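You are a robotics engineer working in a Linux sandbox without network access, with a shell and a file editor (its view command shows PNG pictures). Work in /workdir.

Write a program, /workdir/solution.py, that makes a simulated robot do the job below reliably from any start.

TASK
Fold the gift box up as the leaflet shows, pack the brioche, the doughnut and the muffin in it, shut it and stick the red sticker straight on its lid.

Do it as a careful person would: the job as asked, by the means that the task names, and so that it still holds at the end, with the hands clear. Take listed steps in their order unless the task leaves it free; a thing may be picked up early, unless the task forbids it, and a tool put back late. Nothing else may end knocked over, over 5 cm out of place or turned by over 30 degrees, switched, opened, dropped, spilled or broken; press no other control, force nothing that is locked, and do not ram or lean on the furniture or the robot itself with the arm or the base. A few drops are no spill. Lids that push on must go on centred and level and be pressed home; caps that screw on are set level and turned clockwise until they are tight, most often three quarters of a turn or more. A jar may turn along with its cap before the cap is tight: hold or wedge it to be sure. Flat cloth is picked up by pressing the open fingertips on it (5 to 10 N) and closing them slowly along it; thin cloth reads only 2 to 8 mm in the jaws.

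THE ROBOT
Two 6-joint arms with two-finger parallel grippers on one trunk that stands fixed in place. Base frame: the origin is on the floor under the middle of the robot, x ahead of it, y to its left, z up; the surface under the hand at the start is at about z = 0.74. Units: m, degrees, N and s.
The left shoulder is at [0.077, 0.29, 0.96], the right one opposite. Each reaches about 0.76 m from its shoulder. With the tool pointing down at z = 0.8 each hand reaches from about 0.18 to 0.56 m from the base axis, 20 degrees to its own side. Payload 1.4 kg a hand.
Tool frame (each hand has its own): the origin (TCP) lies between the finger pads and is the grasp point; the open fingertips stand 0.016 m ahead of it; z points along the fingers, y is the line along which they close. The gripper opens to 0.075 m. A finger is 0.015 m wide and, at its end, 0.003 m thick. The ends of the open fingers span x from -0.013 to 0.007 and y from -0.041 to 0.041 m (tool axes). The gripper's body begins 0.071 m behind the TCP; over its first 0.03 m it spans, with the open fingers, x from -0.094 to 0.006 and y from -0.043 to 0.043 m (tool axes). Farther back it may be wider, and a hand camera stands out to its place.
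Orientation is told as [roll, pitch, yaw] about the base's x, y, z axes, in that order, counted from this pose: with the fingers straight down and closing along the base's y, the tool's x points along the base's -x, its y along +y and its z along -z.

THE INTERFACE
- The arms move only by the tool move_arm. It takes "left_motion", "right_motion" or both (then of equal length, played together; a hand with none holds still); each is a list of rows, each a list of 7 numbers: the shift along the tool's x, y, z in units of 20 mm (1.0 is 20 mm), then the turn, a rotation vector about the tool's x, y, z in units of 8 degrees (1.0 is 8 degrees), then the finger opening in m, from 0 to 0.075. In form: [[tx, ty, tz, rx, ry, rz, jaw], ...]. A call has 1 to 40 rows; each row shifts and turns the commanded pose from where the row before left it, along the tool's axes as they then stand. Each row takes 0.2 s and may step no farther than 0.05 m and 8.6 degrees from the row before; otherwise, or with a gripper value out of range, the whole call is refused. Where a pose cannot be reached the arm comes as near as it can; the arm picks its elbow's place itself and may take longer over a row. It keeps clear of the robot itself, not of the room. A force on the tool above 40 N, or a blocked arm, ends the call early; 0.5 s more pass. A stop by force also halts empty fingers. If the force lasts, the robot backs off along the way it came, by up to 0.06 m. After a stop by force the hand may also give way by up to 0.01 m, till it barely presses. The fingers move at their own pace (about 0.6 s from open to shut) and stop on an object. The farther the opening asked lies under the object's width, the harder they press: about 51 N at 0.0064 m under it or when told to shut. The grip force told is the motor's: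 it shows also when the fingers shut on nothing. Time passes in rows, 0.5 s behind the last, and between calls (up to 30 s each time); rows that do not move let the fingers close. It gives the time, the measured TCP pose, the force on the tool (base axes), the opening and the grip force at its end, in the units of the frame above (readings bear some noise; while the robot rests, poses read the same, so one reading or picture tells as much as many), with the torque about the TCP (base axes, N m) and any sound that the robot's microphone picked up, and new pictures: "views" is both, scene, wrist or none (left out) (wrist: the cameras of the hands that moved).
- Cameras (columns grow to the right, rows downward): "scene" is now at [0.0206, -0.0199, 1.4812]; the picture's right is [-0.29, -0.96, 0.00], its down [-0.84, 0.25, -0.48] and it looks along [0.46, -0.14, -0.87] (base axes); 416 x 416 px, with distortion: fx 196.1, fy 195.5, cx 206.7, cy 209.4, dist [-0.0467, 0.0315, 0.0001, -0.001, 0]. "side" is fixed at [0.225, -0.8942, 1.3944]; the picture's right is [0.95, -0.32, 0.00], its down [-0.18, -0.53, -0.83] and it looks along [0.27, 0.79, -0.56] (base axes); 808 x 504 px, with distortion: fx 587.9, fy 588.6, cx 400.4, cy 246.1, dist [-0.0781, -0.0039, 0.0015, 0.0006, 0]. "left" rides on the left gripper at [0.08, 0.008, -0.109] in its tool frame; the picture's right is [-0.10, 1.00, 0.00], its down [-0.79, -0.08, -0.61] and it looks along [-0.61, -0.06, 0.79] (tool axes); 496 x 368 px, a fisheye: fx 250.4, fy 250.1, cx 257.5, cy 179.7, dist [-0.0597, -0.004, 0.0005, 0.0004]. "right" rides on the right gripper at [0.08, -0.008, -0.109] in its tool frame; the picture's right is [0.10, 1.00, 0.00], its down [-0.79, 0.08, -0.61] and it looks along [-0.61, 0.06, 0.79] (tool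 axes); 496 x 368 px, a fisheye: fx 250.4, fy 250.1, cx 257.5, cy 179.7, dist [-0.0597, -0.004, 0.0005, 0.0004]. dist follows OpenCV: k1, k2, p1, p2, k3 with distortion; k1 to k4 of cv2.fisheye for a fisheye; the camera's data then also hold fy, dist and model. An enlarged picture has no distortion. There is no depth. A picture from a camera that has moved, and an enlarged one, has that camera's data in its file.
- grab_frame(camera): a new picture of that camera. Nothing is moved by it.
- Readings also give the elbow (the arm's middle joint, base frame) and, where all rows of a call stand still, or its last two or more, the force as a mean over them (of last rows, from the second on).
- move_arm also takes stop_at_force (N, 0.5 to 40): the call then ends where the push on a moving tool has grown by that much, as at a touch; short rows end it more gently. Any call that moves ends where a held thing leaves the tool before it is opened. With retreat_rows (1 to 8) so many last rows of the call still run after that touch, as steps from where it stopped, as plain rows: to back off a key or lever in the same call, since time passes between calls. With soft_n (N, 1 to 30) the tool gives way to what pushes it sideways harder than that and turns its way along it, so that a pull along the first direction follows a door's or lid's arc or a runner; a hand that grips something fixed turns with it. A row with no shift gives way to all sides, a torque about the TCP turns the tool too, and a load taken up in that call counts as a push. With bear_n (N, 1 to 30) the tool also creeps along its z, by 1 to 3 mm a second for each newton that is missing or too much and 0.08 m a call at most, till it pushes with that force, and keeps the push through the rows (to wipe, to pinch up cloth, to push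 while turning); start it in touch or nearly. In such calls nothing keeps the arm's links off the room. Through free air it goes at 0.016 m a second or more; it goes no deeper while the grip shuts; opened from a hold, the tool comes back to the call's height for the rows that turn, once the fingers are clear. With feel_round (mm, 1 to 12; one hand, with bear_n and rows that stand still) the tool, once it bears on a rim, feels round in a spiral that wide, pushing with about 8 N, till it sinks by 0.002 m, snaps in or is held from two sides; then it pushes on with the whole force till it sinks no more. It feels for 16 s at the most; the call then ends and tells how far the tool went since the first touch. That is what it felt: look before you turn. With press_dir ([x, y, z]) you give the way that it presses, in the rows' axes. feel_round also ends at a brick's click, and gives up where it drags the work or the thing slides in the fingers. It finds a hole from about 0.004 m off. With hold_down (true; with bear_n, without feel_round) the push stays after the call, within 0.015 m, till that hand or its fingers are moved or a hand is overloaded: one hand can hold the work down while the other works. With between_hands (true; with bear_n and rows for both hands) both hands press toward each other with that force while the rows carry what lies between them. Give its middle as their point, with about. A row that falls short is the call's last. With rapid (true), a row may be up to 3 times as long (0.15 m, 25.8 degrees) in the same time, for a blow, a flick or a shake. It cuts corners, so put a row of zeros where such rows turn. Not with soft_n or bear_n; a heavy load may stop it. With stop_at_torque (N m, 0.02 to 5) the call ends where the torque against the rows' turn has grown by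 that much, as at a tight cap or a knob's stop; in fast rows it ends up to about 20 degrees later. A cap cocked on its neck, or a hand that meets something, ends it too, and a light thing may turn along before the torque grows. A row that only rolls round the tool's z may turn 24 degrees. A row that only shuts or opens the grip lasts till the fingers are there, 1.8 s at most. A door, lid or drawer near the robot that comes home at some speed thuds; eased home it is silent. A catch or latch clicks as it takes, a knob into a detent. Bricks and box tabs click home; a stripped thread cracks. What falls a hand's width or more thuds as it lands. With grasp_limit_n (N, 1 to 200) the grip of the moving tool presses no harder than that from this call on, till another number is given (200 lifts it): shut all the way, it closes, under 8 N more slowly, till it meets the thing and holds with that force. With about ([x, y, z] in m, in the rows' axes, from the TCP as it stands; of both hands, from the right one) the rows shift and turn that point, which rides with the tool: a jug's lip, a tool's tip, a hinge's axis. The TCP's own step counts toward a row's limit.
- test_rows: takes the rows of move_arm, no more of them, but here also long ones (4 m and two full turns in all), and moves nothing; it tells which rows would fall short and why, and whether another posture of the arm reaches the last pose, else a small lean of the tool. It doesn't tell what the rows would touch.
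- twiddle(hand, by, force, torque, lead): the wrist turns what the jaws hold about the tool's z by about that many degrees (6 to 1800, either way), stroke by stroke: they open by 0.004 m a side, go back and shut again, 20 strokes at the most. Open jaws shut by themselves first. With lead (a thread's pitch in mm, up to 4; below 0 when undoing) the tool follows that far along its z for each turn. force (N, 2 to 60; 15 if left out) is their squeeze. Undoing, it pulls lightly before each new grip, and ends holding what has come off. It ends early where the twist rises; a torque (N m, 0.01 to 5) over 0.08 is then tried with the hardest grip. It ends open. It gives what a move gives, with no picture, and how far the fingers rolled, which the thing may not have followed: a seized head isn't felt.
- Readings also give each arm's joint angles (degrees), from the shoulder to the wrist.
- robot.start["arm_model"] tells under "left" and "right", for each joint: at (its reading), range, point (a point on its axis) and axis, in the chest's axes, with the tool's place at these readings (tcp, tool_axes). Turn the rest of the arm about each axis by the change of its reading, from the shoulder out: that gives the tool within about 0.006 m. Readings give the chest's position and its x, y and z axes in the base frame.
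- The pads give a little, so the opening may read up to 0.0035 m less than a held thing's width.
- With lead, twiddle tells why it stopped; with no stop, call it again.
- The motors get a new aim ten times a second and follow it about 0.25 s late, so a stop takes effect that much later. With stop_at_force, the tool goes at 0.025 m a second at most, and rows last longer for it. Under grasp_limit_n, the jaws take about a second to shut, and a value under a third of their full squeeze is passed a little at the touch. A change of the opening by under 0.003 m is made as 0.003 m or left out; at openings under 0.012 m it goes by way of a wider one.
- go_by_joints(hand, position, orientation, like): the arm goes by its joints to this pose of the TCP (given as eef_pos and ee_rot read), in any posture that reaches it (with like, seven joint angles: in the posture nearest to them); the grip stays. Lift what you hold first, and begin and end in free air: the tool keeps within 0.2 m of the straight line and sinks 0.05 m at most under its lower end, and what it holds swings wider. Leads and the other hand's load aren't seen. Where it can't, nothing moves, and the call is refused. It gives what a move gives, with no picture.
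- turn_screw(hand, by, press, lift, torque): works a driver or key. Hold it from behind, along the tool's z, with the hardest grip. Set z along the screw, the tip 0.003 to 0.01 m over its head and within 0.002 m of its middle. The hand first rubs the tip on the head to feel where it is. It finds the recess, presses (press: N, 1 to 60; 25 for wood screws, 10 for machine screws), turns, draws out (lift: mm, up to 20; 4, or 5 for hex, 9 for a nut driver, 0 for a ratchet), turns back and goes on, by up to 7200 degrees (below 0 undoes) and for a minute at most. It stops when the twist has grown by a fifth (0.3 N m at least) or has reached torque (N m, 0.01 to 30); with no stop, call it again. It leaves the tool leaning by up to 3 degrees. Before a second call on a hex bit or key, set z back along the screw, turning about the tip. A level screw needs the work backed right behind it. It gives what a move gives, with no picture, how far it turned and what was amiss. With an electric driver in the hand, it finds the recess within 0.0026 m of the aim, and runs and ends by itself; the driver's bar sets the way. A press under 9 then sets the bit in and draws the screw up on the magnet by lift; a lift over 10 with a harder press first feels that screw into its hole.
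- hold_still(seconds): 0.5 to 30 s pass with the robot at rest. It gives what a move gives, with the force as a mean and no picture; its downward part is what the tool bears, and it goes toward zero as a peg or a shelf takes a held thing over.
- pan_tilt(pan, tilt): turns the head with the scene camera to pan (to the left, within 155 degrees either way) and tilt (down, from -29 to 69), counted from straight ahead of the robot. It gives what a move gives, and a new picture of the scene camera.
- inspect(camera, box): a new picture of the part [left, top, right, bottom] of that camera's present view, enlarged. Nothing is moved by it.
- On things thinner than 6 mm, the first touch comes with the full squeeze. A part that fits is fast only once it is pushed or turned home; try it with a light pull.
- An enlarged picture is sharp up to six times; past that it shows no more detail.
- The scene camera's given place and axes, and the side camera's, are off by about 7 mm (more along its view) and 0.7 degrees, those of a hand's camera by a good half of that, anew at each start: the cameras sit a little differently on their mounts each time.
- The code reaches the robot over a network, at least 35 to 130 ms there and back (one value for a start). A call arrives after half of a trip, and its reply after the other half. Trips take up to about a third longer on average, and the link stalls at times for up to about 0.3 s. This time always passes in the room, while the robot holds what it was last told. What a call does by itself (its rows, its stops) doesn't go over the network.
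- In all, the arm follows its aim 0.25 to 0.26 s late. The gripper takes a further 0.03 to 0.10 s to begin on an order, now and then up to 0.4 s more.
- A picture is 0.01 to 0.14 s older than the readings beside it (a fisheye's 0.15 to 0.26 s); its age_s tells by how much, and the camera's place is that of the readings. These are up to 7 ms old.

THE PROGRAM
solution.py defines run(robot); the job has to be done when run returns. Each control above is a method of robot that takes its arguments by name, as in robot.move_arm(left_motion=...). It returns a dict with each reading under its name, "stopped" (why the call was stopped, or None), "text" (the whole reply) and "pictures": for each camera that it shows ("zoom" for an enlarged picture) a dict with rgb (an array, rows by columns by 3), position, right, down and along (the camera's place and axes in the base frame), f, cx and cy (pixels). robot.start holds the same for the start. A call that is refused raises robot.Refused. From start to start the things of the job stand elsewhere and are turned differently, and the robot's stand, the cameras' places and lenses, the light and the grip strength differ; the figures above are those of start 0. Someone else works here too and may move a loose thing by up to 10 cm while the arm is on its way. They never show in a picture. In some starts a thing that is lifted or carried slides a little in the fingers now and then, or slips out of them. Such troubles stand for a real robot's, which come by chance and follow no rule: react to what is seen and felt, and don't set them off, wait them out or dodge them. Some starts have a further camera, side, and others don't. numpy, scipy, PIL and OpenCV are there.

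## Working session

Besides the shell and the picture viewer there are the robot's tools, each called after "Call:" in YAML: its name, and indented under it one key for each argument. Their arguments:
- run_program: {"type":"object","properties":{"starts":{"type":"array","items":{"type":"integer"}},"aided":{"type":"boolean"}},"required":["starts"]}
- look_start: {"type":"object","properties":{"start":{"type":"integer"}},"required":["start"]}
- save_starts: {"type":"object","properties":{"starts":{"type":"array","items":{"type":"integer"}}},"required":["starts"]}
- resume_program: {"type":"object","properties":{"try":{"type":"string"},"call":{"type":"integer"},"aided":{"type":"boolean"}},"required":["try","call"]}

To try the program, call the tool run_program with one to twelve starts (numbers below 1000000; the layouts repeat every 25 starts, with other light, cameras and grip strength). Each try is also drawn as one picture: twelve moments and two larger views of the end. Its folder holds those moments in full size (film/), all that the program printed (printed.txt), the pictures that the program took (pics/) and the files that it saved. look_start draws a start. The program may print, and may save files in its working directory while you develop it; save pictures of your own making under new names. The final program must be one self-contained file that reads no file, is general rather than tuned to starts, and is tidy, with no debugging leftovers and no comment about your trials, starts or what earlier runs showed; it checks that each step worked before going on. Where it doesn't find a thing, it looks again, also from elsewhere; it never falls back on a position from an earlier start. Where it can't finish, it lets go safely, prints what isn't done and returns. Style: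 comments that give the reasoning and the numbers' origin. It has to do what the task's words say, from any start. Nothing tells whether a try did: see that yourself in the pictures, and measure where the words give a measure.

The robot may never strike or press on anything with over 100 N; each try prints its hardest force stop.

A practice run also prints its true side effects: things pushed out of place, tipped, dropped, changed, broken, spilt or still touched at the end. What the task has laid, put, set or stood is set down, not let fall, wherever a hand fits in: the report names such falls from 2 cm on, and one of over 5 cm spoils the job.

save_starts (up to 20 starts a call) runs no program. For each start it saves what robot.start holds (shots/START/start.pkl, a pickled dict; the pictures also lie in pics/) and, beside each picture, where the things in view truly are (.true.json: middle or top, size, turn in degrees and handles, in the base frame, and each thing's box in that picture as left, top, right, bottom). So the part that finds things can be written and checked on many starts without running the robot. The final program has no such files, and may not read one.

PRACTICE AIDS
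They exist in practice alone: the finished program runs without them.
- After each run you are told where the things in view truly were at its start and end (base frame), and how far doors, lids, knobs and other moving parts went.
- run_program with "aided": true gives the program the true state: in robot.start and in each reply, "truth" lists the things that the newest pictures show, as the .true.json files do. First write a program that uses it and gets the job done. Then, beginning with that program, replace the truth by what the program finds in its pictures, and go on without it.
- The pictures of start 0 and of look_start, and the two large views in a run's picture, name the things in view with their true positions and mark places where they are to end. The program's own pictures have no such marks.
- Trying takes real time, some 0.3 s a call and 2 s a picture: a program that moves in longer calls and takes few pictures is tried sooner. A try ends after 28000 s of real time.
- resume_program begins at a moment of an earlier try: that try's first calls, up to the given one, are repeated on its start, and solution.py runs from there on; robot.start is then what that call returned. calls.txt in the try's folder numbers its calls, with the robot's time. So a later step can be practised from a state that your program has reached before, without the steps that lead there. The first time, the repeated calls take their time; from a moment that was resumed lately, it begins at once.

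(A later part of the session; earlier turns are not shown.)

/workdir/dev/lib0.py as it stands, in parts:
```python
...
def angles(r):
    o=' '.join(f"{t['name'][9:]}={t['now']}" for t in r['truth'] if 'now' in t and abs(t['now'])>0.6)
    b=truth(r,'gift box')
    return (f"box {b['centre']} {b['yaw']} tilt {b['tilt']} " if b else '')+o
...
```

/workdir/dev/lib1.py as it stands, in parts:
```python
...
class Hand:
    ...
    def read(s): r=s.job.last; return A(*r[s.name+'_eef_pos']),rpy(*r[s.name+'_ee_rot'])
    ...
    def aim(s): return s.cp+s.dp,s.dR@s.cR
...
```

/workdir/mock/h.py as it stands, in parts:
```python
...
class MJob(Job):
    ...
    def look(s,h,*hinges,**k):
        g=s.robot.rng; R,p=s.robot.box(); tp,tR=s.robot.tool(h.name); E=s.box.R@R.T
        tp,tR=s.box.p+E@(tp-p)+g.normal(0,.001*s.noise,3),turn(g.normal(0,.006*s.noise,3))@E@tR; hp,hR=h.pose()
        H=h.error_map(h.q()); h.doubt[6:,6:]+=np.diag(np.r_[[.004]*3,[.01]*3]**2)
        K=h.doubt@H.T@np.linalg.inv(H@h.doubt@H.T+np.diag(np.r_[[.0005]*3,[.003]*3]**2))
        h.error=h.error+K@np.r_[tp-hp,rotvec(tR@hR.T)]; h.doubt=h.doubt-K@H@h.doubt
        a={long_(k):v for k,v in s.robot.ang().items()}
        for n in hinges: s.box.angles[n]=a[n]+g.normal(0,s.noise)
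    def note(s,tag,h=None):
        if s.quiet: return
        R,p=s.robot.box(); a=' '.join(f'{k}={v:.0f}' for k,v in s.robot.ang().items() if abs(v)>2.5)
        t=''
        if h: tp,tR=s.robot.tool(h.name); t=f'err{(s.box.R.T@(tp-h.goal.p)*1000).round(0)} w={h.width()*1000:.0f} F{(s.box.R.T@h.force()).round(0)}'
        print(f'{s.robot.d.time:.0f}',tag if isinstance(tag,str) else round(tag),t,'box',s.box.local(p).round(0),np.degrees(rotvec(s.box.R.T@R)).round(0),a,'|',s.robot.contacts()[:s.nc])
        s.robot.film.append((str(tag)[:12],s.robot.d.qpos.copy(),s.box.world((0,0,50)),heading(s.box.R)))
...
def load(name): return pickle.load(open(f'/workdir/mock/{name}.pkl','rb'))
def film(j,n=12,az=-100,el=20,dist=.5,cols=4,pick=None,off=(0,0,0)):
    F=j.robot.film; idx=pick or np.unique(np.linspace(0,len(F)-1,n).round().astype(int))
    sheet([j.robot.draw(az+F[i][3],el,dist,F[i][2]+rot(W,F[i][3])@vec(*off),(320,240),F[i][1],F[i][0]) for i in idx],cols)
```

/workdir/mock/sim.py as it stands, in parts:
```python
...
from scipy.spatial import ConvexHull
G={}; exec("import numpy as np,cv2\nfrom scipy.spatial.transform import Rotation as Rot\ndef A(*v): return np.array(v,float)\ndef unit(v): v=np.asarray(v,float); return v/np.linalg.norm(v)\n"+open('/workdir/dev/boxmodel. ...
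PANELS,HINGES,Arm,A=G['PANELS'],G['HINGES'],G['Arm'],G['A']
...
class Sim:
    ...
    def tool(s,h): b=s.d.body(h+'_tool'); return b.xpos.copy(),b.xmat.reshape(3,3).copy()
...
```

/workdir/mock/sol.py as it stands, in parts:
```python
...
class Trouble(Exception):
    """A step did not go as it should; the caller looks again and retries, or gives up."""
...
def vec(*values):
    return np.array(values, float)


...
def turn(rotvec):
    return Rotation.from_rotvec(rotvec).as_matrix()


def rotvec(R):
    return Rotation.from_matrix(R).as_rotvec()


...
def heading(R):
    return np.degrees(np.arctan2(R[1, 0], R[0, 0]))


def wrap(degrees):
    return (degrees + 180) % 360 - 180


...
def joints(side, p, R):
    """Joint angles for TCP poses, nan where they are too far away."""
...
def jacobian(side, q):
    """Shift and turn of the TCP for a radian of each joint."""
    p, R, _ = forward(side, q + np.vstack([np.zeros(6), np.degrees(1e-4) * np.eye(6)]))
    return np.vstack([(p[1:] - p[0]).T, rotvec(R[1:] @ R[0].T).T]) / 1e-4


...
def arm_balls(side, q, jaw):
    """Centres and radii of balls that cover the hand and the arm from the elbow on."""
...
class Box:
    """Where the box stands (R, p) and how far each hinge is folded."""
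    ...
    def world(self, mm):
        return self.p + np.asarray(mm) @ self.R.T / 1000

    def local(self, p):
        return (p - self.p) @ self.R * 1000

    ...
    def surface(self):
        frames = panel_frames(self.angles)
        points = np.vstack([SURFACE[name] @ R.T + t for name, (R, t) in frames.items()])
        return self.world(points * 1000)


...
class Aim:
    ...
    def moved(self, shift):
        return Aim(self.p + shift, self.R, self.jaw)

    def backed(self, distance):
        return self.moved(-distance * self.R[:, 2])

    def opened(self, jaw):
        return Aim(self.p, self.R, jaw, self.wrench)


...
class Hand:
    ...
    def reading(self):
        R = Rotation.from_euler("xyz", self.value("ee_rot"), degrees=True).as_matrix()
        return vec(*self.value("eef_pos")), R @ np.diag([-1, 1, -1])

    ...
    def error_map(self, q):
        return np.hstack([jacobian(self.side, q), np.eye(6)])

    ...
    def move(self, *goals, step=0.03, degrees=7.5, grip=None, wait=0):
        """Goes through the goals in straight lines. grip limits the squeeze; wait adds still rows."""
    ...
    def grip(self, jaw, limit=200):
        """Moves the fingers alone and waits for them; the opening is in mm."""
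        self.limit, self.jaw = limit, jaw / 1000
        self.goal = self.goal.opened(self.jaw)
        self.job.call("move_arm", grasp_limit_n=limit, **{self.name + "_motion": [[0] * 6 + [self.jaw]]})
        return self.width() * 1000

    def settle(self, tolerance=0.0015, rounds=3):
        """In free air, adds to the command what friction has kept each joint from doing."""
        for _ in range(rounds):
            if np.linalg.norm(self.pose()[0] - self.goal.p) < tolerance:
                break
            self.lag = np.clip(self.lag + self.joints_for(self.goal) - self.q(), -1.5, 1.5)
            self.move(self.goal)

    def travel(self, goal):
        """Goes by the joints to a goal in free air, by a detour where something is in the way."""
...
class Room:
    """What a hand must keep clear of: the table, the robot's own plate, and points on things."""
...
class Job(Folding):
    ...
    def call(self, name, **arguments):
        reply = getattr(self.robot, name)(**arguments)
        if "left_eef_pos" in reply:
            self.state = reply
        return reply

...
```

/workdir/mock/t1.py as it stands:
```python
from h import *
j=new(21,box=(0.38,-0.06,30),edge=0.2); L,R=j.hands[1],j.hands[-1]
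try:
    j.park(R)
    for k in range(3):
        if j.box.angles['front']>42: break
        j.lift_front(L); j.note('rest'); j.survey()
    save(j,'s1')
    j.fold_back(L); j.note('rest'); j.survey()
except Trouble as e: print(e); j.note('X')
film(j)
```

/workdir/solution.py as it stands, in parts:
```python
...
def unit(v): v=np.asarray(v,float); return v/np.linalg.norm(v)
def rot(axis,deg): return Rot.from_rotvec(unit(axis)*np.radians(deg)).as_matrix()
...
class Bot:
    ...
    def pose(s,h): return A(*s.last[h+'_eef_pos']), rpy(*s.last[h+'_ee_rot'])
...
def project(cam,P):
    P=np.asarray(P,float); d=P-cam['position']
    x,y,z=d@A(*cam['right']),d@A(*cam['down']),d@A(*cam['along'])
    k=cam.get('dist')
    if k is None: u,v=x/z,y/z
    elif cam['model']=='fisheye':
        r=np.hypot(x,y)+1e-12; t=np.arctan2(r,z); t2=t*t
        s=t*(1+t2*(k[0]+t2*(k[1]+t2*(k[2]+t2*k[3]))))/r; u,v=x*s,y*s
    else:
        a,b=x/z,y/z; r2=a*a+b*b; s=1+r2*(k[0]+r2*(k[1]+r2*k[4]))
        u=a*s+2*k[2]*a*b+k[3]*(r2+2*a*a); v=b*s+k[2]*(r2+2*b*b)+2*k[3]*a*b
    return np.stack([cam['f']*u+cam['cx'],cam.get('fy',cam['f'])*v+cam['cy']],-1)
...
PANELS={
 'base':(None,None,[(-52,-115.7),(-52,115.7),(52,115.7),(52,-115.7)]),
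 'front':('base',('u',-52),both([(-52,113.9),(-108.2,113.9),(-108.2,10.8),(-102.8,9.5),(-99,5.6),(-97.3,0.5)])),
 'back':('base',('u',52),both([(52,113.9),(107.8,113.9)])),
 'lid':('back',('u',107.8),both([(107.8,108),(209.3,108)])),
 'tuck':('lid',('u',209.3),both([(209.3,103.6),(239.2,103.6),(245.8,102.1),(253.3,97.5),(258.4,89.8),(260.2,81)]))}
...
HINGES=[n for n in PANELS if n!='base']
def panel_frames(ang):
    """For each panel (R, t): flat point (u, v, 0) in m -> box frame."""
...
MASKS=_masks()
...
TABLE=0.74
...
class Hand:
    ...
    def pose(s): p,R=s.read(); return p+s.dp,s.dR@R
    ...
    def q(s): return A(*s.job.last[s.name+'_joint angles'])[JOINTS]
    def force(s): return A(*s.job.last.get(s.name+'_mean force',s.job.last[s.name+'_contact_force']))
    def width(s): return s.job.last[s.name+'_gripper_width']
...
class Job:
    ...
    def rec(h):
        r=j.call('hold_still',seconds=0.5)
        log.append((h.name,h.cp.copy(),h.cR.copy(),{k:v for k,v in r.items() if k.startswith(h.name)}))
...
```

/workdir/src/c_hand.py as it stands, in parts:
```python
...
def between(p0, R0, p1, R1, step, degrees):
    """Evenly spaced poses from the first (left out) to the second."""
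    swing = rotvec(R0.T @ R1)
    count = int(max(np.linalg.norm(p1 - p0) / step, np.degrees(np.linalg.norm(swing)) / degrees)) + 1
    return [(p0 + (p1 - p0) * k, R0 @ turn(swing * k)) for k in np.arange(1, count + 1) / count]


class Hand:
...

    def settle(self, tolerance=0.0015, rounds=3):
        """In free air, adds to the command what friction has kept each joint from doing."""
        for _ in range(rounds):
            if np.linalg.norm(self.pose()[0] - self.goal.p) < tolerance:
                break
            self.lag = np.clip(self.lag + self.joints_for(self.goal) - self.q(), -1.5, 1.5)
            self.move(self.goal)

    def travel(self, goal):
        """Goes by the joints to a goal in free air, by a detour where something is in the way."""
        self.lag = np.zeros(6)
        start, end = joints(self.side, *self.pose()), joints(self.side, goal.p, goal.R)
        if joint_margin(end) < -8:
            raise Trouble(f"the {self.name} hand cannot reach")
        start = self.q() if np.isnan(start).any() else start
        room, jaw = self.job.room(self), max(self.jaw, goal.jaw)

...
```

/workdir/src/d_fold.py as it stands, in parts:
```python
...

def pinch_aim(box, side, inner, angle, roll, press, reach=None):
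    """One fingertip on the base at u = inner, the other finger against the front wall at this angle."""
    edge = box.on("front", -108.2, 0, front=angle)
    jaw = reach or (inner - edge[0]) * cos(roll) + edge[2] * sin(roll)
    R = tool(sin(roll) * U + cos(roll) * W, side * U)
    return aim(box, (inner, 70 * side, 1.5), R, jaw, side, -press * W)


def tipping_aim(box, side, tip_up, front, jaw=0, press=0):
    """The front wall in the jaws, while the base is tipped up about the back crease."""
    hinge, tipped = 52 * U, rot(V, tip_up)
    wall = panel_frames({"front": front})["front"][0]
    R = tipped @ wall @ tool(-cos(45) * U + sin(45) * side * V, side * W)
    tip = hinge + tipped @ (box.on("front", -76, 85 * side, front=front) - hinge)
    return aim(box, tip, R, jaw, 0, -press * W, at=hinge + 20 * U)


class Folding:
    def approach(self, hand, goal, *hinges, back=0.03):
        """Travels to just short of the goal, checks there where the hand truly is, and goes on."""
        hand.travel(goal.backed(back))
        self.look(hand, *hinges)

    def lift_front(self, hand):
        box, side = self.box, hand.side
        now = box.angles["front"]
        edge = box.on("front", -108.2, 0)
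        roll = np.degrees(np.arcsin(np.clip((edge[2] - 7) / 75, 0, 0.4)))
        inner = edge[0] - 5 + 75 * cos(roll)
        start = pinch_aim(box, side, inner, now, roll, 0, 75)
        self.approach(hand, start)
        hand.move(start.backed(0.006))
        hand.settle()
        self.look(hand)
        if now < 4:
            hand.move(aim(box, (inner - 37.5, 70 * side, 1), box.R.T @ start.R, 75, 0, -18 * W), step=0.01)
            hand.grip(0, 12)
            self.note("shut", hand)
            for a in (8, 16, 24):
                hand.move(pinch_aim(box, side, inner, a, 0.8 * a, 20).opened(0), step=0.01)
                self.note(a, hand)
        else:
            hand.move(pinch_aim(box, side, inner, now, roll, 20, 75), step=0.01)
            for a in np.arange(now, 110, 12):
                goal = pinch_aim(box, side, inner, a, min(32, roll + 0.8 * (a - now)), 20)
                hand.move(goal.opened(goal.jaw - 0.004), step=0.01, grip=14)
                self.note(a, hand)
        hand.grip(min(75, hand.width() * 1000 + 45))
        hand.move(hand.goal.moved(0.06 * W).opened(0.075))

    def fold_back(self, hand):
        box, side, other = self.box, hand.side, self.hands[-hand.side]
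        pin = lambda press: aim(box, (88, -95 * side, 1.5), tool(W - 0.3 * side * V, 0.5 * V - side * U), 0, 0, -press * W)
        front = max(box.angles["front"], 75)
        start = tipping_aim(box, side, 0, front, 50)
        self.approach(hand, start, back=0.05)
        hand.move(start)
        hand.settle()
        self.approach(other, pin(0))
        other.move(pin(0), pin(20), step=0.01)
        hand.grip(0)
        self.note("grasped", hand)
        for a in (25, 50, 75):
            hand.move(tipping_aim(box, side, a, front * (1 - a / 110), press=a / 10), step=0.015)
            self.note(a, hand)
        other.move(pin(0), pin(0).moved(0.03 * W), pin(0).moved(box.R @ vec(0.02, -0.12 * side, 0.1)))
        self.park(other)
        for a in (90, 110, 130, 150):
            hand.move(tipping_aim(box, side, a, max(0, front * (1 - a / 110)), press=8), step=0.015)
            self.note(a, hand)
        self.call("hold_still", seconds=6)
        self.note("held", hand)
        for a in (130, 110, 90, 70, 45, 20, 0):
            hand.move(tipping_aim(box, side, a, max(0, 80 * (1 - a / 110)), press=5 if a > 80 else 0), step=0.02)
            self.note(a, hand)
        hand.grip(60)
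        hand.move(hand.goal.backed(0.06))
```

View /workdir/dev/m.png

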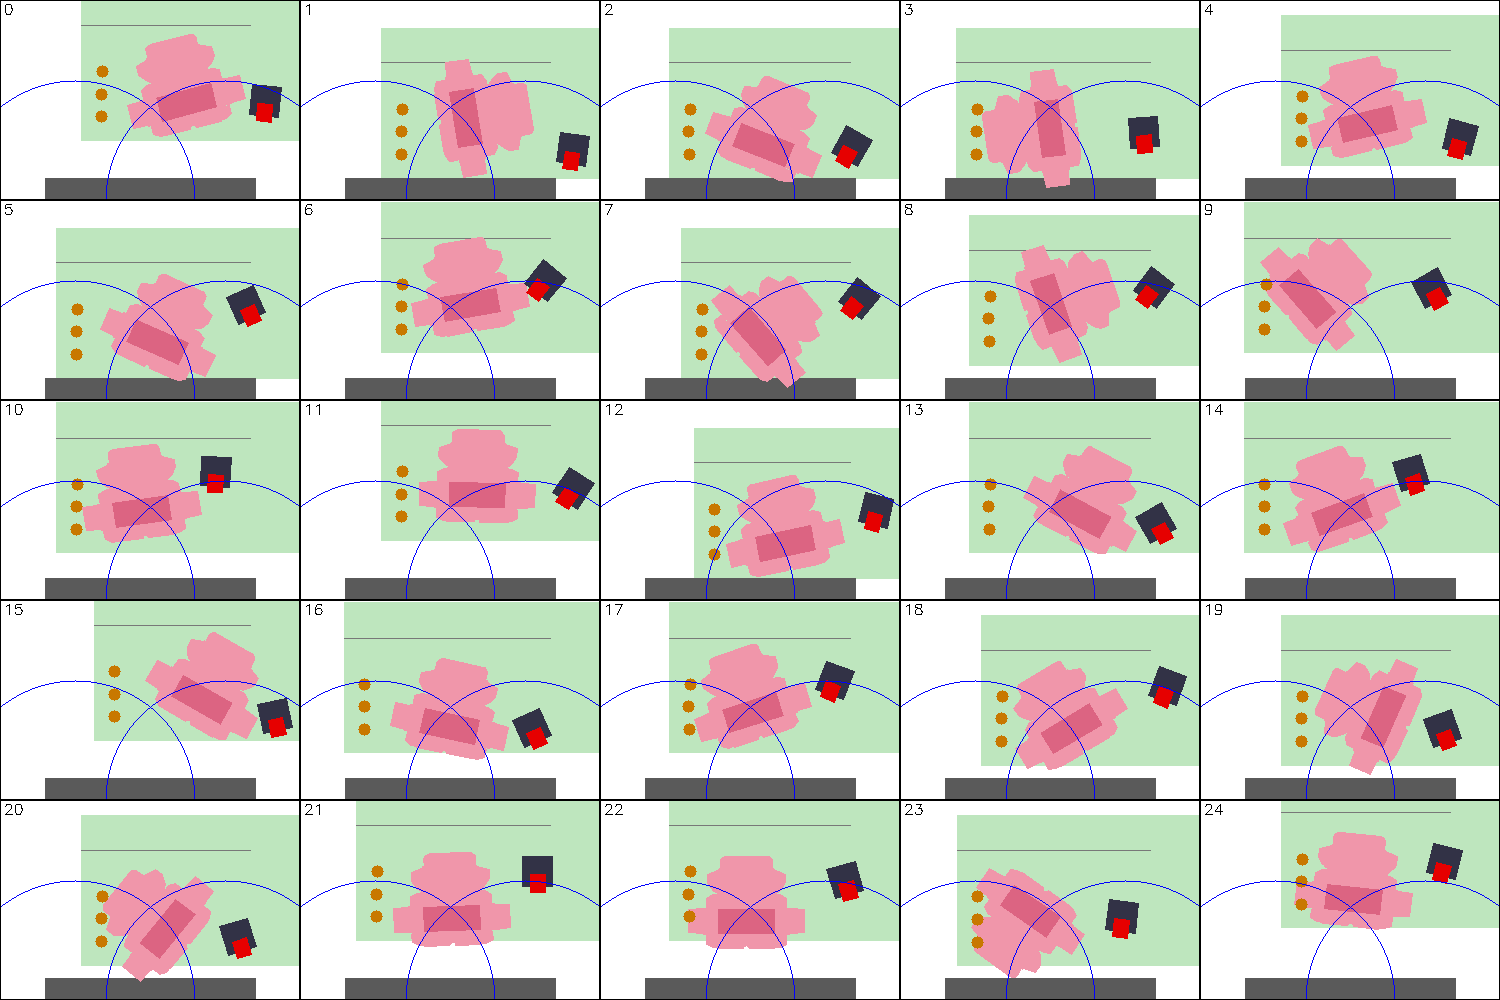

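```bash
cd /workdir && python3 - <<'E'
s=open('mock/sim.py').read()
s=s.replace("G={}; exec(","G={'__name__':'sim'}; exec(")
open('mock/sim.py','w').write(s)
s=open('src/d_fold.py').read()
a=s.index('def pinch_aim'); b=s.index('def tipping_aim')
s=s[:a]+'''def pinch_aim(box, side, roll, press):
    """One fingertip presses on the base while the other pad carries the front wall's edge up."""
    now = box.angles["front"]
    inner = 70 - 56.2 * cos(now)
    # The edge keeps its place on the pad, since the pad's friction is far above the wall's slope.
    angle = roll + np.degrees(np.arcsin(min(0.95, sin(now) + inner / 56.2 * sin(roll))))
    jaw = inner * cos(roll) + 56.2 * cos(angle - roll)
    R = tool(sin(roll) * U + cos(roll) * W, side * U)
    return aim(box, (inner - 52, 60 * side, 1.5), R, jaw, side, -press * W)


'''+s[b:]
a=s.index('    def lift_front'); b=s.index('    def fold_back')
s=s[:a]+'''    def lift_front(self, hand):
        box, side = self.box, hand.side
        flat = box.angles["front"] < 4
        closed = pinch_aim(box, side, 0, 0)
        start = closed.moved(-0.0025 * box.R[:, 0]).opened(0.075)
        self.approach(hand, start)
        hand.move(start.backed(0.008))
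        hand.settle()
        self.look(hand)
        tips = box.local(start.p) - 16 * W
        hand.move(aim(box, tips, box.R.T @ start.R, 75, 0, -24 * W, at=tips + (15 if flat else 33) * U), step=0.01)
        hand.grip(0, 9)
        self.note("shut", hand)
        hand.move(*[pinch_aim(box, side, roll, 22).opened(0) for roll in np.linspace(0, 20 if flat else 36, 7)[1:]], step=0.01)
        self.note("rolled", hand)
        if not flat:
            self.call("hold_still", seconds=2)
        hand.grip(75)
        hand.move(Aim(hand.goal.p, hand.goal.R, 0.075), hand.goal.moved(0.05 * W - 0.02 * box.R[:, 0]))

'''+s[b:]
open('src/d_fold.py','w').write(s)
E
cd mock && sed -i 's/range(3)/range(6)/; s/j.lift_front(L); j.note/j.lift_front(L); j.note/' t1.py && time python3 t1.py | cut -c1-190
```

```text
9 shut err[-0.  1. -1.] w=70 F[-1.  3. 25.] box [-2. -0. -0.] [-0. -0.  0.]  | base|Lfp0:23 front|Lpadm:9 Lfm0|table:6 base|Lpadp:1
11 rolled err[-3.  0.  0.] w=67 F[-3.  8. 24.] box [-2. -0. -0.] [-0. -0.  0.] front=26 | base|Lfp0:25 front|Lpadm:13 base|Lpadp:2 Lfm0|table:1
14 rest  box [ 2. -1. -0.] [-0. -0. -0.] front=8 | base|Lfp0:13 leaflet|tuck:0
20 shut err[ 0.  4. -1.] w=68 F[ 1. -3. 26.] box [-1. -0. -0.] [-0. -0.  0.] front=8 | Lfm0|table:28 base|Lfp0:24 front|Lpadm:4 base|Lpadp:2 leaflet|tuck:0
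23 rolled err[-6.  2. -2.] w=53 F[-5. 10. 23.] box [ 4. -1. -0.] [-0. -0. -0.] front=45 | base|Lfp0:25 front|Lpadm:13 front|Lfp0:11 front|Lpadp:7 base|Lpadp:2 leaflet|tuck:1
28 rest  box [ 5. -1. -0.] [-0. -0. -0.] front=23 | base|Lfp0:26 front|Lpadm:13 front|Lfp0:12 front|Lpadp:8 leaflet|tuck:1
35 shut err[ 2.  1. -0.] w=69 F[-0.  8. 26.] box [ 0. -0. -0.] [-0. -0. -0.] front=24 | base|Lfp0:25 front|Lpadm:9 leaflet|tuck:1
38 rolled err[-6. -1. -1.] w=49 F[-7. 11. 23.] box [ 7. -1. -0.] [-0. -0. -0.] front=62 lid=4 | base|Lfp0:45 front|Lpadm:19 front|Lpadp:10 leaflet|tuck:1
42 rest  box [ 9. -1. -0.] [-0. -0. -0.] front=32 back=3 lid=4 | front|Lpadp:29 base|Lfp0:25 front|Lpadm:14 leaflet|tuck:1
50 shut err[ 2.  3. -1.] w=68 F[-1.  3. 26.] box [-0.  0. -0.] [-0. -0.  0.] front=33 back=3 lid=4 | base|Lfp0:24 front|Lpadm:6 base|Lpadp:1 leaflet|tuck:1
53 rolled err[-8.  1. -1.] w=44 F[-8. 11. 24.] box [10. -1. -0.] [-0. -0. -0.] front=74 back=5 lid=6 tuck=3 | base|Lfp0:22 front|Lpadm:10 front|Lpadp:7 leaflet|tuck:2
58 rest  box [-0.  7. -0.] [-0. -0. -0.] front=40 lid=4 | base|Lfp0:27 front|Lpadm:8 front|Lpadp:4 leaflet|tuck:1
65 shut err[ 2.  3. -0.] w=68 F[-2.  7. 26.] box [ 0.  0. -0.] [-0. -0.  0.] front=41 lid=4 | base|Lfp0:19 front|Lpadm:5 leaflet|tuck:1
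68 rolled err[ -6.   2. -11.] w=2 F[-7.  9. 20.] box [-0.  0. -0.] [-0. -0.  0.] front=128 lid=4 | base|Lfp0:36 front|Lpadm:15 front|Lfm2:7 front|Lpadp:1 leaflet|tuck:1
73 rest  box [ 6.  5. -0.] [-0. -0. -1.] front=72 back=3 lid=4 | base|Lfp0:26 front|Lpadm:8 front|Lpadp:5 front|Lfm2:2 leaflet|tuck:1
86 grasped err[-0. -1. -1.] w=1 F[1. 3. 3.] box [-0. -1.  0.] [0. 0. 0.] front=74 lid=8 tuck=4 | back|Rfm0:23 front|Lpadp:16 front|Lpadm:14 fearL|Lpadp:14 fearL|Lpadm:14 leaflet|tuck:2
87 25 err[-3. -1. -9.] w=1 F[ 0. -3. -6.] box [ 4. -1. 18.] [ 0. 20. -0.] front=63 back=19 lid=8 tuck=4 | back|Rfm0:23 front|Lpadm:22 front|Lpadp:16 fearL|Lpadp:15 fearL|Lpadm:14 leaflet|tuc
88 50 err[-15.   6. -21.] w=1 F[-1. -4. -5.] box [10.  6. 30.] [ 1. 33. -1.] front=60 back=32 lid=8 tuck=4 | back|Rfm0:22 front|Lpadm:20 front|Lpadp:19 fearL|Lpadm:17 fearL|Lpadp:12 leaflet|
89 75 err[-32.  13. -26.] w=1 F[-6. -1. -1.] box [21. 11. 38.] [ 1. 46. -3.] front=57 back=46 lid=8 tuck=4 | back|Rfm0:22 front|Lpadm:19 front|Lpadp:17 fearL|Lpadm:16 fearL|Lpadp:11 leaflet|
the right hand cannot reach
89 X  box [21. 11. 38.] [ 1. 46. -3.] front=57 back=46 lid=8 tuck=4 | 
real	0m24.466s
user	0m23.690s
sys	0m0.218s
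```

```bash
cd /workdir && cat > src/b_vision.py <<'E'


# ---------------------------------------------------------------- pictures

class View:
    """A picture and its camera; the columns of R are the picture's right, down and line of sight."""

    def __init__(self, picture):
        self.data, self.rgb = picture, picture["rgb"]
        self.p = vec(*picture["position"])
        self.R = np.stack([picture["right"], picture["down"], picture["along"]], 1).astype(float)
        self.focal = vec(picture["f"], picture.get("fy", picture["f"]))
        self.centre = vec(picture["cx"], picture["cy"])

    def move(self, R, t):
        self.p, self.R = R @ self.p + t, R @ self.R
        return self

    def project(self, points):
        d = (points - self.p) @ self.R
        flat, k = d[..., :2] / np.maximum(d[..., 2:], 1e-3), self.data.get("dist")
        if k is not None:
            r = np.linalg.norm(flat, axis=-1, keepdims=True) + 1e-9
            if self.data["model"] == "fisheye":
                angle = np.arctan(r)
                flat = flat * angle * np.polyval([*k[::-1], 1], angle**2) / r
            else:
                # The two tangential terms are under half a pixel and are left out.
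                flat = flat * np.polyval([k[4], k[1], k[0], 1], r**2)
        return flat * self.focal + self.centre

    def rays(self, pixels):
        """Directions through pixels of an enlarged picture, which has no distortion."""
        flat = (np.asarray(pixels, float) - self.centre) / self.focal
        return unit(np.concatenate([flat, np.ones_like(flat[..., :1])], -1) @ self.R.T)

    def on_level(self, pixels, z):
        rays = self.rays(pixels)
        return self.p + rays * (z - self.p[2]) / rays[..., 2:]

    def colours(self, points, image):
        pixels = self.project(points).astype(np.float32).reshape(len(points), -1, 2)
        found = cv2.remap(image, pixels[..., 0], pixels[..., 1], cv2.INTER_LINEAR)
        return found.reshape(points.shape[:-1] + image.shape[2:])


def is_pink(rgb):
    """Pink has more red than green, and, unlike wood or pastry, about as much blue as green."""
    r, g, b = np.moveaxis(rgb.astype(np.float32), -1, 0)
    tone = (r - g) / (r + g + 20)
    return (tone > 0.045) & (tone < 0.33) & (b > 0.82 * g)


def outline_samples():
    """Points every 4 mm along all panels' outlines: owner, place, direction and outward normal."""
    rows = []
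    for owner, (_, _, outline) in enumerate(PANELS.values()):
        corners = np.c_[outline, np.zeros(len(outline))] / 1000
        following = np.roll(corners, -1, 0)
        up = unit(np.cross(corners, following).sum(0))
        for a, b in zip(corners, following):
            count = int(np.linalg.norm(b - a) / 0.004 + 0.3)
            rows += [(owner, a + (b - a) * (k + 0.5) / count, unit(b - a), np.cross(unit(b - a), up))
                     for k in range(count)]
    return [np.array(column) for column in zip(*rows)]


def carried_by(hinge):
    """Which panels move when this hinge turns."""
    def hangs_on(name):
        return name is not None and (name == hinge or hangs_on(PANELS[name][0]))
    return np.array([hangs_on(name) for name in PANELS])


OWNER, EDGE_AT, EDGE_ALONG, EDGE_OUT = outline_samples()
CARRIED = {hinge: carried_by(hinge) for hinge in HINGES}


def placed_frames(box):
    frames = panel_frames(box.angles).values()
    return np.array([box.R @ R for R, _ in frames]), np.array([box.p + box.R @ t for _, t in frames])


def first_panel(frames, eye, rays):
    """The panel that each ray meets first, or -1."""
    nearest, who = np.full(len(rays), np.inf), np.full(len(rays), -1)
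    for index, (R, t, mask) in enumerate(zip(*frames, MASKS.values())):
        origin, d = (eye - t) @ R, rays @ R
        along = -origin[2] / np.where(np.abs(d[:, 2]) < 1e-9, 1e-9, d[:, 2])
        cell = np.clip(np.round((origin[:2] + along[:, None] * d[:, :2]) * 2000 + 550), 0, 1099).astype(int)
        hit = mask[cell[:, 0], cell[:, 1]] & (along > 0) & (along < nearest)
        nearest[hit], who[hit] = along[hit], index
    return who


def hidden(eye, points, balls):
    """Whether one of the balls lies between the eye and each point."""
    centres, radii = balls
    rays, offsets = unit(points - eye), centres - eye
    along = rays @ offsets.T
    miss = np.sum(offsets**2, 1) - along**2
    return ((miss < radii**2) & (along > 0.05) & (along < np.linalg.norm(points - eye, axis=1)[:, None])).any(1)


class Edges:
    """The box's edges that a camera should see, and how the picture changes across each."""

    def __init__(self, view, box, balls, reach, only=None):
        Rs, ts = frames = placed_frames(box)
        index = np.arange(len(OWNER)) if only is None else np.flatnonzero(only[OWNER])
        R = Rs[OWNER[index]]
        points = np.einsum("nij,nj->ni", R, EDGE_AT[index]) + ts[OWNER[index]]
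        sight = unit(points - view.p)
        across = unit(np.cross(sight, np.einsum("nij,nj->ni", R, EDGE_ALONG[index])) + 1e-12)
        facing = np.einsum("nij,nj,ni->n", R, EDGE_OUT[index], across)
        across *= np.sign(facing)[:, None]
        behind = first_panel(frames, view.p, points + 0.003 * across - view.p)
        seen = first_panel(frames, view.p, points - 0.0012 * across - view.p) == OWNER[index]
        # Two panels that lie nearly parallel are lit alike and show no edge between them.
        seen &= (behind < 0) | (np.abs(np.sum(Rs[behind][:, :, 2] * R[:, :, 2], 1)) < 0.97)
        pixel = view.project(points)
        seen &= (pixel > 4).all(1) & (pixel < np.array(view.rgb.shape[1::-1]) - 4).all(1)
        seen &= (np.abs(facing) > 0.15) & ~hidden(view.p, points, balls)
        self.index, self.points, self.across = index[seen], points[seen], across[seen]
        self.outline = behind[seen] < 0
        # The card is 1.5 mm thick, so its outline stands out from its middle plane.
        self.proud = 0.00075 * np.abs(np.sum(R[seen][:, :, 2] * self.across, 1))
        self.offsets = np.linspace(-1, 1, 61) * (reach + 0.004)
        self.strength = np.zeros((seen.sum(), 61))
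        if seen.any():
            self.measure(view, reach)

    def measure(self, view, reach):
        if not hasattr(view, "smooth"):
            view.smooth = cv2.GaussianBlur(view.rgb.astype(np.float32), (0, 0), 0.8)
        line = self.points[:, None] + (self.proud[:, None] + self.offsets)[..., None] * self.across[:, None]
        rgb = view.colours(line, view.smooth)
        pixel = np.median(np.linalg.norm(self.points - view.p, axis=1)) / view.focal[0]
        gap = int(np.clip(np.ceil(max(0.001, 1.8 * pixel) / (self.offsets[1] - self.offsets[0])), 1, 12))
        inside, outside = rgb[:, :-2 * gap], rgb[:, 2 * gap:]
        red = (inside[..., 0] - inside[..., 1]) - (outside[..., 0] - outside[..., 1])
        against_room = np.where(is_pink(outside), 0, np.maximum(red, 0) / (inside[..., 0] + 10))
        shade = np.abs(np.log((inside.sum(-1) + 10) / (outside.sum(-1) + 10)))
        against_card = np.where(is_pink(outside), np.maximum(shade - 0.02, 0), 0)
        step = np.where(self.outline[:, None], against_room, against_card) * is_pink(inside)
        self.strength[:, gap:-gap] = step
        self.strength[:, np.abs(self.offsets) > reach + 0.002] = 0
        self.gap = gap

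    def found(self, reach):
        """How far out each edge was found, and how much that is to be trusted."""
        best = (np.sqrt(self.strength) * np.exp(-0.5 * (self.offsets / reach)**2)).argmax(1)[:, None]
        window = np.clip(best + np.arange(-2 * self.gap, 2 * self.gap + 1), 0, 60)
        strength = np.take_along_axis(self.strength, window, 1)
        weight = np.maximum(strength - 0.5 * strength.max(1, keepdims=True), 0)
        offset = (weight * self.offsets[window]).sum(1) / (weight.sum(1) + 1e-9)
        return offset, np.minimum(strength.max(1) / 0.08, 1)


def fit_box(view, box, balls, pivot, doubt, hinges, reaches=(0.014, 0.008, 0.004, 0.0025, 0.0025)):
    """Fits the box to a picture. doubt is the covariance of its shift and turn about the pivot;
    hinges gives the spread of each angle in degrees. Returns the box, the shift and turn, the
    covariance of all that was fitted, and the share of the edges that were found in place."""
    names = list(hinges)
    prior = np.zeros((6 + len(names),) * 2)
    prior[:6, :6] = np.linalg.inv(doubt)
    prior[6:, 6:] = np.diag(1 / np.radians([hinges[name] for name in names])**2)
    x, fitted = np.zeros(len(prior)), box
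    for reach in reaches:
        edges = Edges(view, fitted, balls, reach)
        if len(edges.index) < 12:
            return box, np.zeros(6), np.linalg.inv(prior), 0
        offset, trust = edges.found(reach)
        target = edges.points + offset[:, None] * edges.across
        owner = OWNER[edges.index]
        for _ in range(4):
            Rs, ts = placed_frames(fitted)
            points = np.einsum("nij,nj->ni", Rs[owner], EDGE_AT[edges.index]) + ts[owner]
            miss = np.sum((points - target) * edges.across, 1)
            columns = [edges.across, np.cross(points - pivot, edges.across)]
            for name in names:
                k, (axis, at) = list(PANELS).index(name), PANELS[name][1]
                spin = Rs[k] @ np.cross(np.eye(3)[axis], W) * np.sign(at)
                motion = np.cross(spin, points - ts[k] - Rs[k][:, axis] * at / 1000)
                columns.append((np.sum(motion * edges.across, 1) * CARRIED[name][owner])[:, None])
            J = np.hstack(columns)
            # Neighbouring samples share their errors, hence 1.5 mm each though an edge is found to 0.3 mm.
            weight = trust / (1 + (miss / max(0.0008, reach / 4))**2) / 0.0015**2
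            information = prior + J.T @ (J * weight[:, None])
            x -= np.linalg.solve(information, J.T @ (weight * miss) + prior @ x)
            angles = {name: box.angles[name] + np.degrees(change) for name, change in zip(names, x[6:])}
            fitted = Box(turn(x[3:6]) @ box.R, pivot + x[:3] + turn(x[3:6]) @ (box.p - pivot), {**box.angles, **angles})
    share = np.mean(((trust > 0.3) & (np.abs(miss) < 0.0015))[edges.outline]) if edges.outline.any() else 0
    return fitted, x[:6], np.linalg.inv(information), share


def scan_hinge(view, box, balls, name, angles):
    """The angle at which the edges that hang on this hinge match the picture best."""
    def score(angle):
        edges = Edges(view, Box(box.R, box.p, {**box.angles, name: angle}), balls, 0.002, CARRIED[name])
        return np.sum(np.minimum(edges.strength.max(1) / 0.08, 1) - 0.4)
    return max(angles, key=score)
E
cat > src/e_job.py <<'E'


# ---------------------------------------------------------------- the job

class Job(Folding):
    def __init__(self, robot):
        self.robot, self.state = robot, robot.start
        self.hands = {side: Hand(self, side) for side in (1, -1)}
        self.box, self.pastries, self.feeder = None, [], None

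    def call(self, name, **arguments):
        reply = getattr(self.robot, name)(**arguments)
        if "left_eef_pos" in reply:
            self.state = reply
        return reply

    def balls(self):
        """Both arms as balls, a little smaller than for keeping clear, to tell what they hide."""
        arms = [arm_balls(side, joints(side, *hand.pose()), hand.width()) for side, hand in self.hands.items()]
        return np.vstack([centres for centres, _ in arms]), np.hstack([radii for _, radii in arms])

    def hand_view(self, hand, crop=None):
        """A picture of the hand's camera, in the tool's axes."""
        if crop is None:
            view = View(self.call("grab_frame", camera=hand.name)["pictures"][hand.name])
        else:
            view = View(self.call("inspect", camera=hand.name, box=[int(n) for n in crop])["pictures"]["zoom"])
        p, R = hand.reading()
        return view.move(R.T, -R.T @ p)

    def calibrate(self, hand):
        """Finds from the open fingertips, dark over the bright card, how the camera sits on the hand."""
        # The corner of each fingertip that stands out in the picture, in the tool's axes.
        tips = np.array([(0.0055, k * (hand.width() / 2 + 0.0015), 0.016) for k in (-1, 1)])
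        column, row = self.hand_view(hand).project(tips.mean(0))
        view = self.hand_view(hand, (column - 100, row - 74, column + 100, row + 74))
        grey = cv2.GaussianBlur(view.rgb.max(2).astype(np.float32), (0, 0), 0.8)
        size, found = int(0.016 * view.focal[0] / 0.15), []
        for column, row in np.round(view.project(tips)).astype(int):
            left, top = max(0, column - size), max(0, row - size)
            patch = grey[top:row + int(1.5 * size), left:column + size]
            bright, dark = np.percentile(patch[:size // 3], 30), np.percentile(patch[-size // 2:], 15)
            finger = (patch < min((bright + dark) / 2, 1.5 * dark + 15)).astype(np.uint8)
            _, labels, stats, _ = cv2.connectedComponentsWithStats(finger)
            rows, columns = np.nonzero(labels == 1 + np.argmax(stats[1:, 4]))
            found.append((left + columns[rows < rows.min() + size / 14].mean(), top + rows.min() - 0.5))
        rays, gap = view.rays(found), tips[1] - tips[0]
        normal = unit(np.cross(*rays))
        seen_gap = unit(gap - normal * (gap @ normal)) * np.linalg.norm(gap)
        depth = np.linalg.lstsq(np.c_[-rays[0], rays[1]], seen_gap, rcond=None)[0][0]
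        R = turn(np.cross(unit(seen_gap), unit(gap)))
        hand.mount = R, tips[0] - R @ (view.p + depth * rays[0])

    def look(self, hand, *hinges):
        """Corrects where the hand is thought to be, and some hinges, by a picture of the box."""
        p, R = hand.pose()
        view = self.hand_view(hand).move(*hand.mount).move(R, p)
        H = hand.error_map(hand.q())
        doubt = hand.doubt + np.diag(np.r_[[0] * 6, [0.004] * 3, [0.01] * 3]**2)
        before = H @ doubt @ H.T
        spreads = {name: 10 if name in hinges else 2 for name in HINGES}
        box, twist, after, share = fit_box(view, self.box, self.balls(), p, before, spreads)
        self.debug_look(hand, view, box, twist, after, share)
        if share < 0.3:
            raise Trouble(f"the {hand.name} camera does not find the box")
        gain = doubt @ H.T @ np.linalg.inv(before)
        hand.error = hand.error - gain @ twist
        hand.doubt = doubt - gain @ (before - after[:6, :6]) @ gain.T
        self.box.angles.update({name: box.angles[name] for name in hinges})

    def room(self, hand):
        other = self.hands[-hand.side]
        return Room(np.vstack([self.box.surface(), self.obstacles()]), arm_balls(other.side, other.q(), other.jaw))

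    def park(self, hand):
        hand.travel(Aim(vec(0.29, 0.36 * hand.side, 0.95), tool(W - 0.3 * U, V), hand.jaw))

    def obstacles(self):
        return np.zeros((0, 3))
E
cat > dev/aid.py <<'E'


# ================================================================ development aids
import builtins, pickle, traceback
np.set_printoptions(precision=1, suppress=True, linewidth=200)
_LOG = open('log.txt', 'w')
def print(*a, **k):
    builtins.print(*a, **k, file=_LOG); _LOG.flush()
TRUE = {'front': 'front wall', 'back': 'back wall', 'lid': 'lid', 'tuck': 'tuck flap'}
for _s in ('left', 'right'):
    for _k, _n in dict(front_ear='front ear', back_ear='back ear', inner='inner wall', outer='outer wall', top='wall top', wing='lid wing').items():
        TRUE[f'{_k}_{_s}'] = f'{_s} {_n}'
def brief(angles, least=2.5):
    return ' '.join(f"{k.replace('_left','L').replace('_right','R').replace('front_ear','fe').replace('back_ear','be')}={v:.0f}" for k, v in angles.items() if abs(v) > least)
class Aided(Job):
    def __init__(self, robot):
        self.true, self.things, self.count, self.rec = {}, {}, 0, []
        super().__init__(robot); self.absorb(robot.start)
    def absorb(self, reply):
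        for t in reply.get('truth', []): self.things[t['name']] = t
        self.true = {k: self.things['gift box ' + n]['now'] for k, n in TRUE.items() if 'gift box ' + n in self.things}
    def call(self, name, **k):
        r = super().call(name, **k); self.absorb(r); self.count += 1
        if r.get('stopped') or 'out of reach' in r['text'] or 'sound' in r['text'].lower():
            print('   !!', [l[:150] for l in r['text'].split('\n') if not l.startswith(('left_', 'right_', 'chest', 'head', 'clock', 'left joints', 'right joints', 'stops so far', 'truth'))][:3])
        return r
    def true_box(self):
        t = self.things['gift box']
        return Box(rot(W, t['yaw'] + 90), vec(*t['centre'][:2], TABLE), self.true)
    def survey(self, *a, **k):
        self.box = self.true_box()
    def note(self, tag, h=None):
        t = self.things.get('gift box'); s = ''
        if h: s = f'err{(self.box.R.T @ (h.pose()[0] - h.goal.p) * 1000).round(0)} w={h.width() * 1000:.1f} F{(self.box.R.T @ h.force()).round(0)}'
        if t: s += f" box{self.box.local(vec(*t['centre'])).round(0)} {wrap(t['yaw'] + 90 - heading(self.box.R)):.0f} t{t['tilt']:.0f}"
        print(f"#{self.count} {self.state['clock']:.0f}", tag if isinstance(tag, str) else round(tag), s, brief(self.true))
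    def keep(self, kind, view, **k):
        self.rec.append(dict(kind=kind, count=self.count, data=view.data, p=view.p, R=view.R, balls=self.balls(), box=(self.box.R, self.box.p, dict(self.box.angles)), true=dict(self.true), tbox=self.things.get('gift box'), **k))
        pickle.dump(self.rec, open('rec.pkl', 'wb'))
    def debug_look(self, hand, view, box, twist, after, share):
        self.keep(hand.name, view, tcp=hand.pose()[0])
        print(f'   look {hand.name} share {share:.2f} d', -twist[:3] * 1000, -np.degrees(twist[3:]), 'sd', np.sqrt(np.diag(after)[:3]) * 1000, brief({k: box.angles[k] - self.true.get(k, 0) for k in HINGES}, 3))
    def snap(self, half=0.27):
        if not hasattr(self, 'wide'): self.wide = View(self.call('pan_tilt', pan=0, tilt=64)['pictures']['scene'])
        P = self.box.world((50, 0, 30)); c, r = self.wide.project(P); d = half * self.wide.focal[0] / np.linalg.norm(P - self.wide.p)
        self.keep('scene', View(self.call('inspect', camera='scene', box=[int(c - d), int(r - d), int(c + d), int(r + d)])['pictures']['zoom']))
    def side(self, half=0.25):
        if 'side' not in self.robot.start['pictures']: return
        v = View(self.robot.start['pictures']['side']); P = self.box.world((20, 0, 50)); c, r = v.project(P); d = half * v.focal[0] / np.linalg.norm(P - v.p)
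        self.call('inspect', camera='side', box=[int(max(0, c - d)), int(max(0, r - .62 * d)), int(min(807, c + d)), int(min(503, r + .62 * d))])
    def start_up(self):
        self.survey()
        for s, h in self.hands.items():
            self.park(self.hands[-s])
            h.travel(aim(self.box, (-10, 15 * s, 95), self.box.R.T @ tool(W - .2 * U, V), 75)); self.calibrate(h); self.look(h)
def run(robot):
    j = Aided(robot)
    try: experiment(j, j.hands[1], j.hands[-1])
    except Exception: print(traceback.format_exc()[-600:]); j.note('X')
E
cat > dev/mk.sh <<'E'
#!/bin/bash
cd /workdir; cat src/[a-z]_*.py dev/aid.py "$@" > solution.py; python3 -m py_compile solution.py
E
chmod +x dev/mk.sh; cat > dev/lg.sh <<'E'
#!/bin/bash
cd /workdir; d=$(ls -d runs/* | tail -${1:-1} | head -1); echo $d; cut -c1-${2:-200} $d/log.txt
E
chmod +x dev/lg.sh; python3 - <<'E'
import json,glob
for n in range(25):
    T={}
    for f in sorted(glob.glob(f'/workdir/shots/{n}/pics/*.true.json')):
        for t in json.load(open(f)).get('things',[]): T.setdefault(t['name'],t)
    b=T['gift box']; print(n,b['centre'][:2],b['yaw']+90,'side' if glob.glob(f'/workdir/shots/{n}/pics/*side.png') else '',end=' | ')
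print(T['gift box'],T['gift box lid'] if 'gift box lid' in T else T['gift box front wall'],T['label feeder'])
E
```

```text
0 [0.453, -0.144] 15.0 side | 1 [0.389, -0.061] -81.0 side | 2 [0.283, -0.051] -22.0 side | 3 [0.348, 0.002] 98.0 side | 4 [0.366, -0.069] 13.0 side | 5 [0.292, -0.029] -24.0 side | 6 [0.443, -0.08] 10.0 side | 7 [0.316, -0.031] -49.0 side | 8 [0.447, -0.003] -71.0 side | 9 [0.466, 0.171] -49.0 side | 10 [0.417, 0.034] 8.0 side | 11 [0.482, -0.107] -1.0 side | 12 [0.288, -0.14] 12.0 side | 13 [0.405, -0.119] -28.0 side | 14 [0.403, 0.035] 20.0 side | 15 [0.464, -0.205] -30.0 side | 16 [0.356, 0.003] -12.0 side | 17 [0.411, -0.009] 18.0 side | 18 [0.347, -0.084] 31.0 side | 19 [0.394, -0.132] 66.0 side | 20 [0.346, -0.069] 51.0 side | 21 [0.389, -0.005] 2.0 side | 22 [0.377, 0.016] 0.0 side | 23 [0.417, 0.08] 145.0 side | 24 [0.465, -0.012] -6.0 side | Traceback (most recent call last):
  File "<stdin>", line 7, in <module>
KeyError: 'label feeder'
```

```bash
cd /workdir && python3 - <<'E'
s=open('src/c_hand.py').read()
a=s.index('    def settle'); b=s.index('    def travel')
s=s[:a]+'''    def catch_up(self, held=(), most=1.5):
        """Adds to the coming commands what friction or a load keeps the joints from doing, up to
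        so many degrees. What lies along a held direction is left alone. Returns the miss."""
        p, R = self.pose()
        miss = self.goal.p - p
        for direction in held:
            miss = miss - direction * (direction @ miss)
        change = np.linalg.solve(jacobian(self.side, self.q()), np.r_[miss, rotvec(self.goal.R @ R.T)])
        self.lag = np.clip(self.lag + np.degrees(change), -most, most)
        return np.linalg.norm(miss)

    def settle(self, held=(), most=1.5, tolerance=0.0015, rounds=3):
        for _ in range(rounds):
            if self.catch_up(held, most) < tolerance:
                break
            self.move(self.goal)

'''+s[b:]
open('src/c_hand.py','w').write(s)
s=open('src/d_fold.py').read()
a=s.index('    def fold_back')
s=s[:a]+'''    def slide(self, hand, target, spot=(20, 0), jaws=V):
        box = self.box
        press = lambda at, force: aim(at, (*spot, 1.5), tool(W, jaws), 75, 0, -force * W)
        self.approach(hand, press(box, 0))
        hand.move(press(box, 0), press(box, 9), step=0.01)
        p, R = hand.pose()
        start = press(box, 0)
        for at_p, at_R in between(box.p, box.R, target.p, target.R, 0.06, 20):
            hand.move(press(Box(at_R, at_p), 9), step=0.012, degrees=4)
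            hand.catch_up([W], 5)
        hand.settle([W], 5, 0.003)
        hand.lag = np.zeros(6)
        hand.move(press(target, 0), press(target, 0).moved(0.04 * W), step=0.015)

    def fold_back(self, hand):
        box, side, other = self.box, hand.side, self.hands[-hand.side]
        pin = lambda press: aim(box, (88, -95 * side, 1.5), tool(W - 0.3 * side * V, 0.5 * V - side * U), 0, 0, -press * W)
        front = max(box.angles["front"], 70)
        start = tipping_aim(box, side, 0, front, 50)
        self.approach(hand, start, back=0.05)
        hand.move(start)
        hand.settle()
        self.approach(other, pin(0))
        other.move(pin(0), pin(25), step=0.01)
        hand.grip(0)
        self.note("grasped", hand)

        def tip(a, wall, press):
            hand.move(tipping_aim(box, side, a, max(0, wall), press=press), step=0.015)
            hand.settle([box.R @ rot(V, a) @ U], 8, 0.006, 2)
            self.note(a, hand)

        for a in (20, 40, 60, 80):
            tip(a, front * (1 - a / 120), a / 10)
        self.snap()
        other.move(pin(0), pin(0).moved(0.02 * W), pin(0).moved(box.R @ vec(0.02, -0.1 * side, 0.04)))
        self.park(other)
        for a in (100, 120, 135, 147):
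            tip(a, front * (1 - a / 120), 8)
        self.call("hold_still", seconds=6)
        self.note("held", hand)
        self.snap()
        hand.lag = np.zeros(6)
        for a in (120, 90, 60, 30, 0):
            tip(a, 88 * (1 - a / 110), 5 if a > 80 else 0)
        hand.grip(60)
        hand.move(hand.goal.backed(0.06))
'''
open('src/d_fold.py','w').write(s)
s=open('mock/h.py').read().replace("    nc=90","    nc=90\n    def snap(s): pass\n    def side(s): pass"); open('mock/h.py','w').write(s)
E
cd mock && cat > t2.py <<'E'
from h import *
j=load('s1'); L,R=j.hands[1],j.hands[-1]; j.nc=40
try:
    j.fold_back(L); j.note('rest'); j.survey()
except Trouble as e: print(e); j.note('X')
film(j)
E
time python3 t2.py | cut -c1-190
```

```text
86 grasped err[ 1. -1. -1.] w=1 F[-1.  3.  3.] box [ 0. -1.  0.] [ 0.  0. -0.] front=71 lid=8 tuck=4 | back|Rfm0:28 front|Lpadm:15 fearL|Lpadm:
87 20 err[-0. -1. -7.] w=1 F[ 0. -3. -5.] box [ 3. -0. 15.] [ 0. 16. -1.] front=63 back=16 lid=9 tuck=4 | back|Rfm0:27 fearL|Lpadm:16 front|Lpadp:
90 40 err[-5.  7. -7.] w=1 F[ 1. -4. -4.] box [ 8.  7. 31.] [ 0. 35. -1.] front=54 back=35 lid=6 tuck=3 | back|Rfm0:28 front|Lpadm:20 front|Lpadp:
92 60 err[-13.  12. -10.] w=1 F[-6.  2.  1.] box [17. 12. 41.] [ 0. 50. -0.] front=49 back=50 lid=5 tuck=3 | back|Rfm0:30 front|Lpadm:25 fearL|Lpadm:
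95 80 err[-14.  10.  -4.] w=1 F[-6.  5.  9.] box [35. 11. 50.] [ 0. 72. -0.] front=36 back=71 lid=5 tuck=3 | back|Rfm0:29 front|Lpadm:25 fearL|Lpadm:
the right hand cannot reach
95 X  box [35. 11. 50.] [ 0. 72. -0.] front=36 back=71 lid=5 tuck=3 | 
real	0m8.389s
user	0m7.923s
sys	0m0.251s
```

```bash
cd /workdir && python3 - <<'E'
s=open('src/d_fold.py').read()
s=s.replace('''        other.move(pin(0), pin(0).moved(0.02 * W), pin(0).moved(box.R @ vec(0.02, -0.1 * side, 0.04)))
''','''        other.move(pin(0), pin(0).backed(0.015))
''').replace('''            hand.settle([box.R @ rot(V, a) @ U], 8, 0.006, 2)
''','''            R = box.R @ rot(V, a)
            self.box = Box(R, box.world(52 * U) - 0.052 * R[:, 0], {**box.angles, "front": wall, "back": a})
            hand.settle([R[:, 0]], 8, 0.006, 2)
''')
s=s.replace("self.note(a, hand)\n\n","self.box, was = box, self.box; self.note(a, hand); self.box = was\n\n")
open('src/d_fold.py','w').write(s)
E
cd mock; time python3 t2.py | cut -c1-190 | tail -n +5
```

```text
95 80 err[-14.  10.  -4.] w=1 F[-6.  5.  9.] box [35. 11. 50.] [ 0. 72. -0.] front=36 back=71 lid=5 tuck=3 | back|Rfm0:29 front|Lpadm:25 fearL|Lpadm:
the right hand stopped: right: force passed its limit at 43 N
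96 X  box [ 7.  8. 16.] [ -1. -17.   0.] front=40 back=63 lid=19 tuck=7 | back|Rfm0:30 front|Lpadm:24 front|Lpadp:
real	0m7.903s
user	0m7.716s
sys	0m0.157s
```

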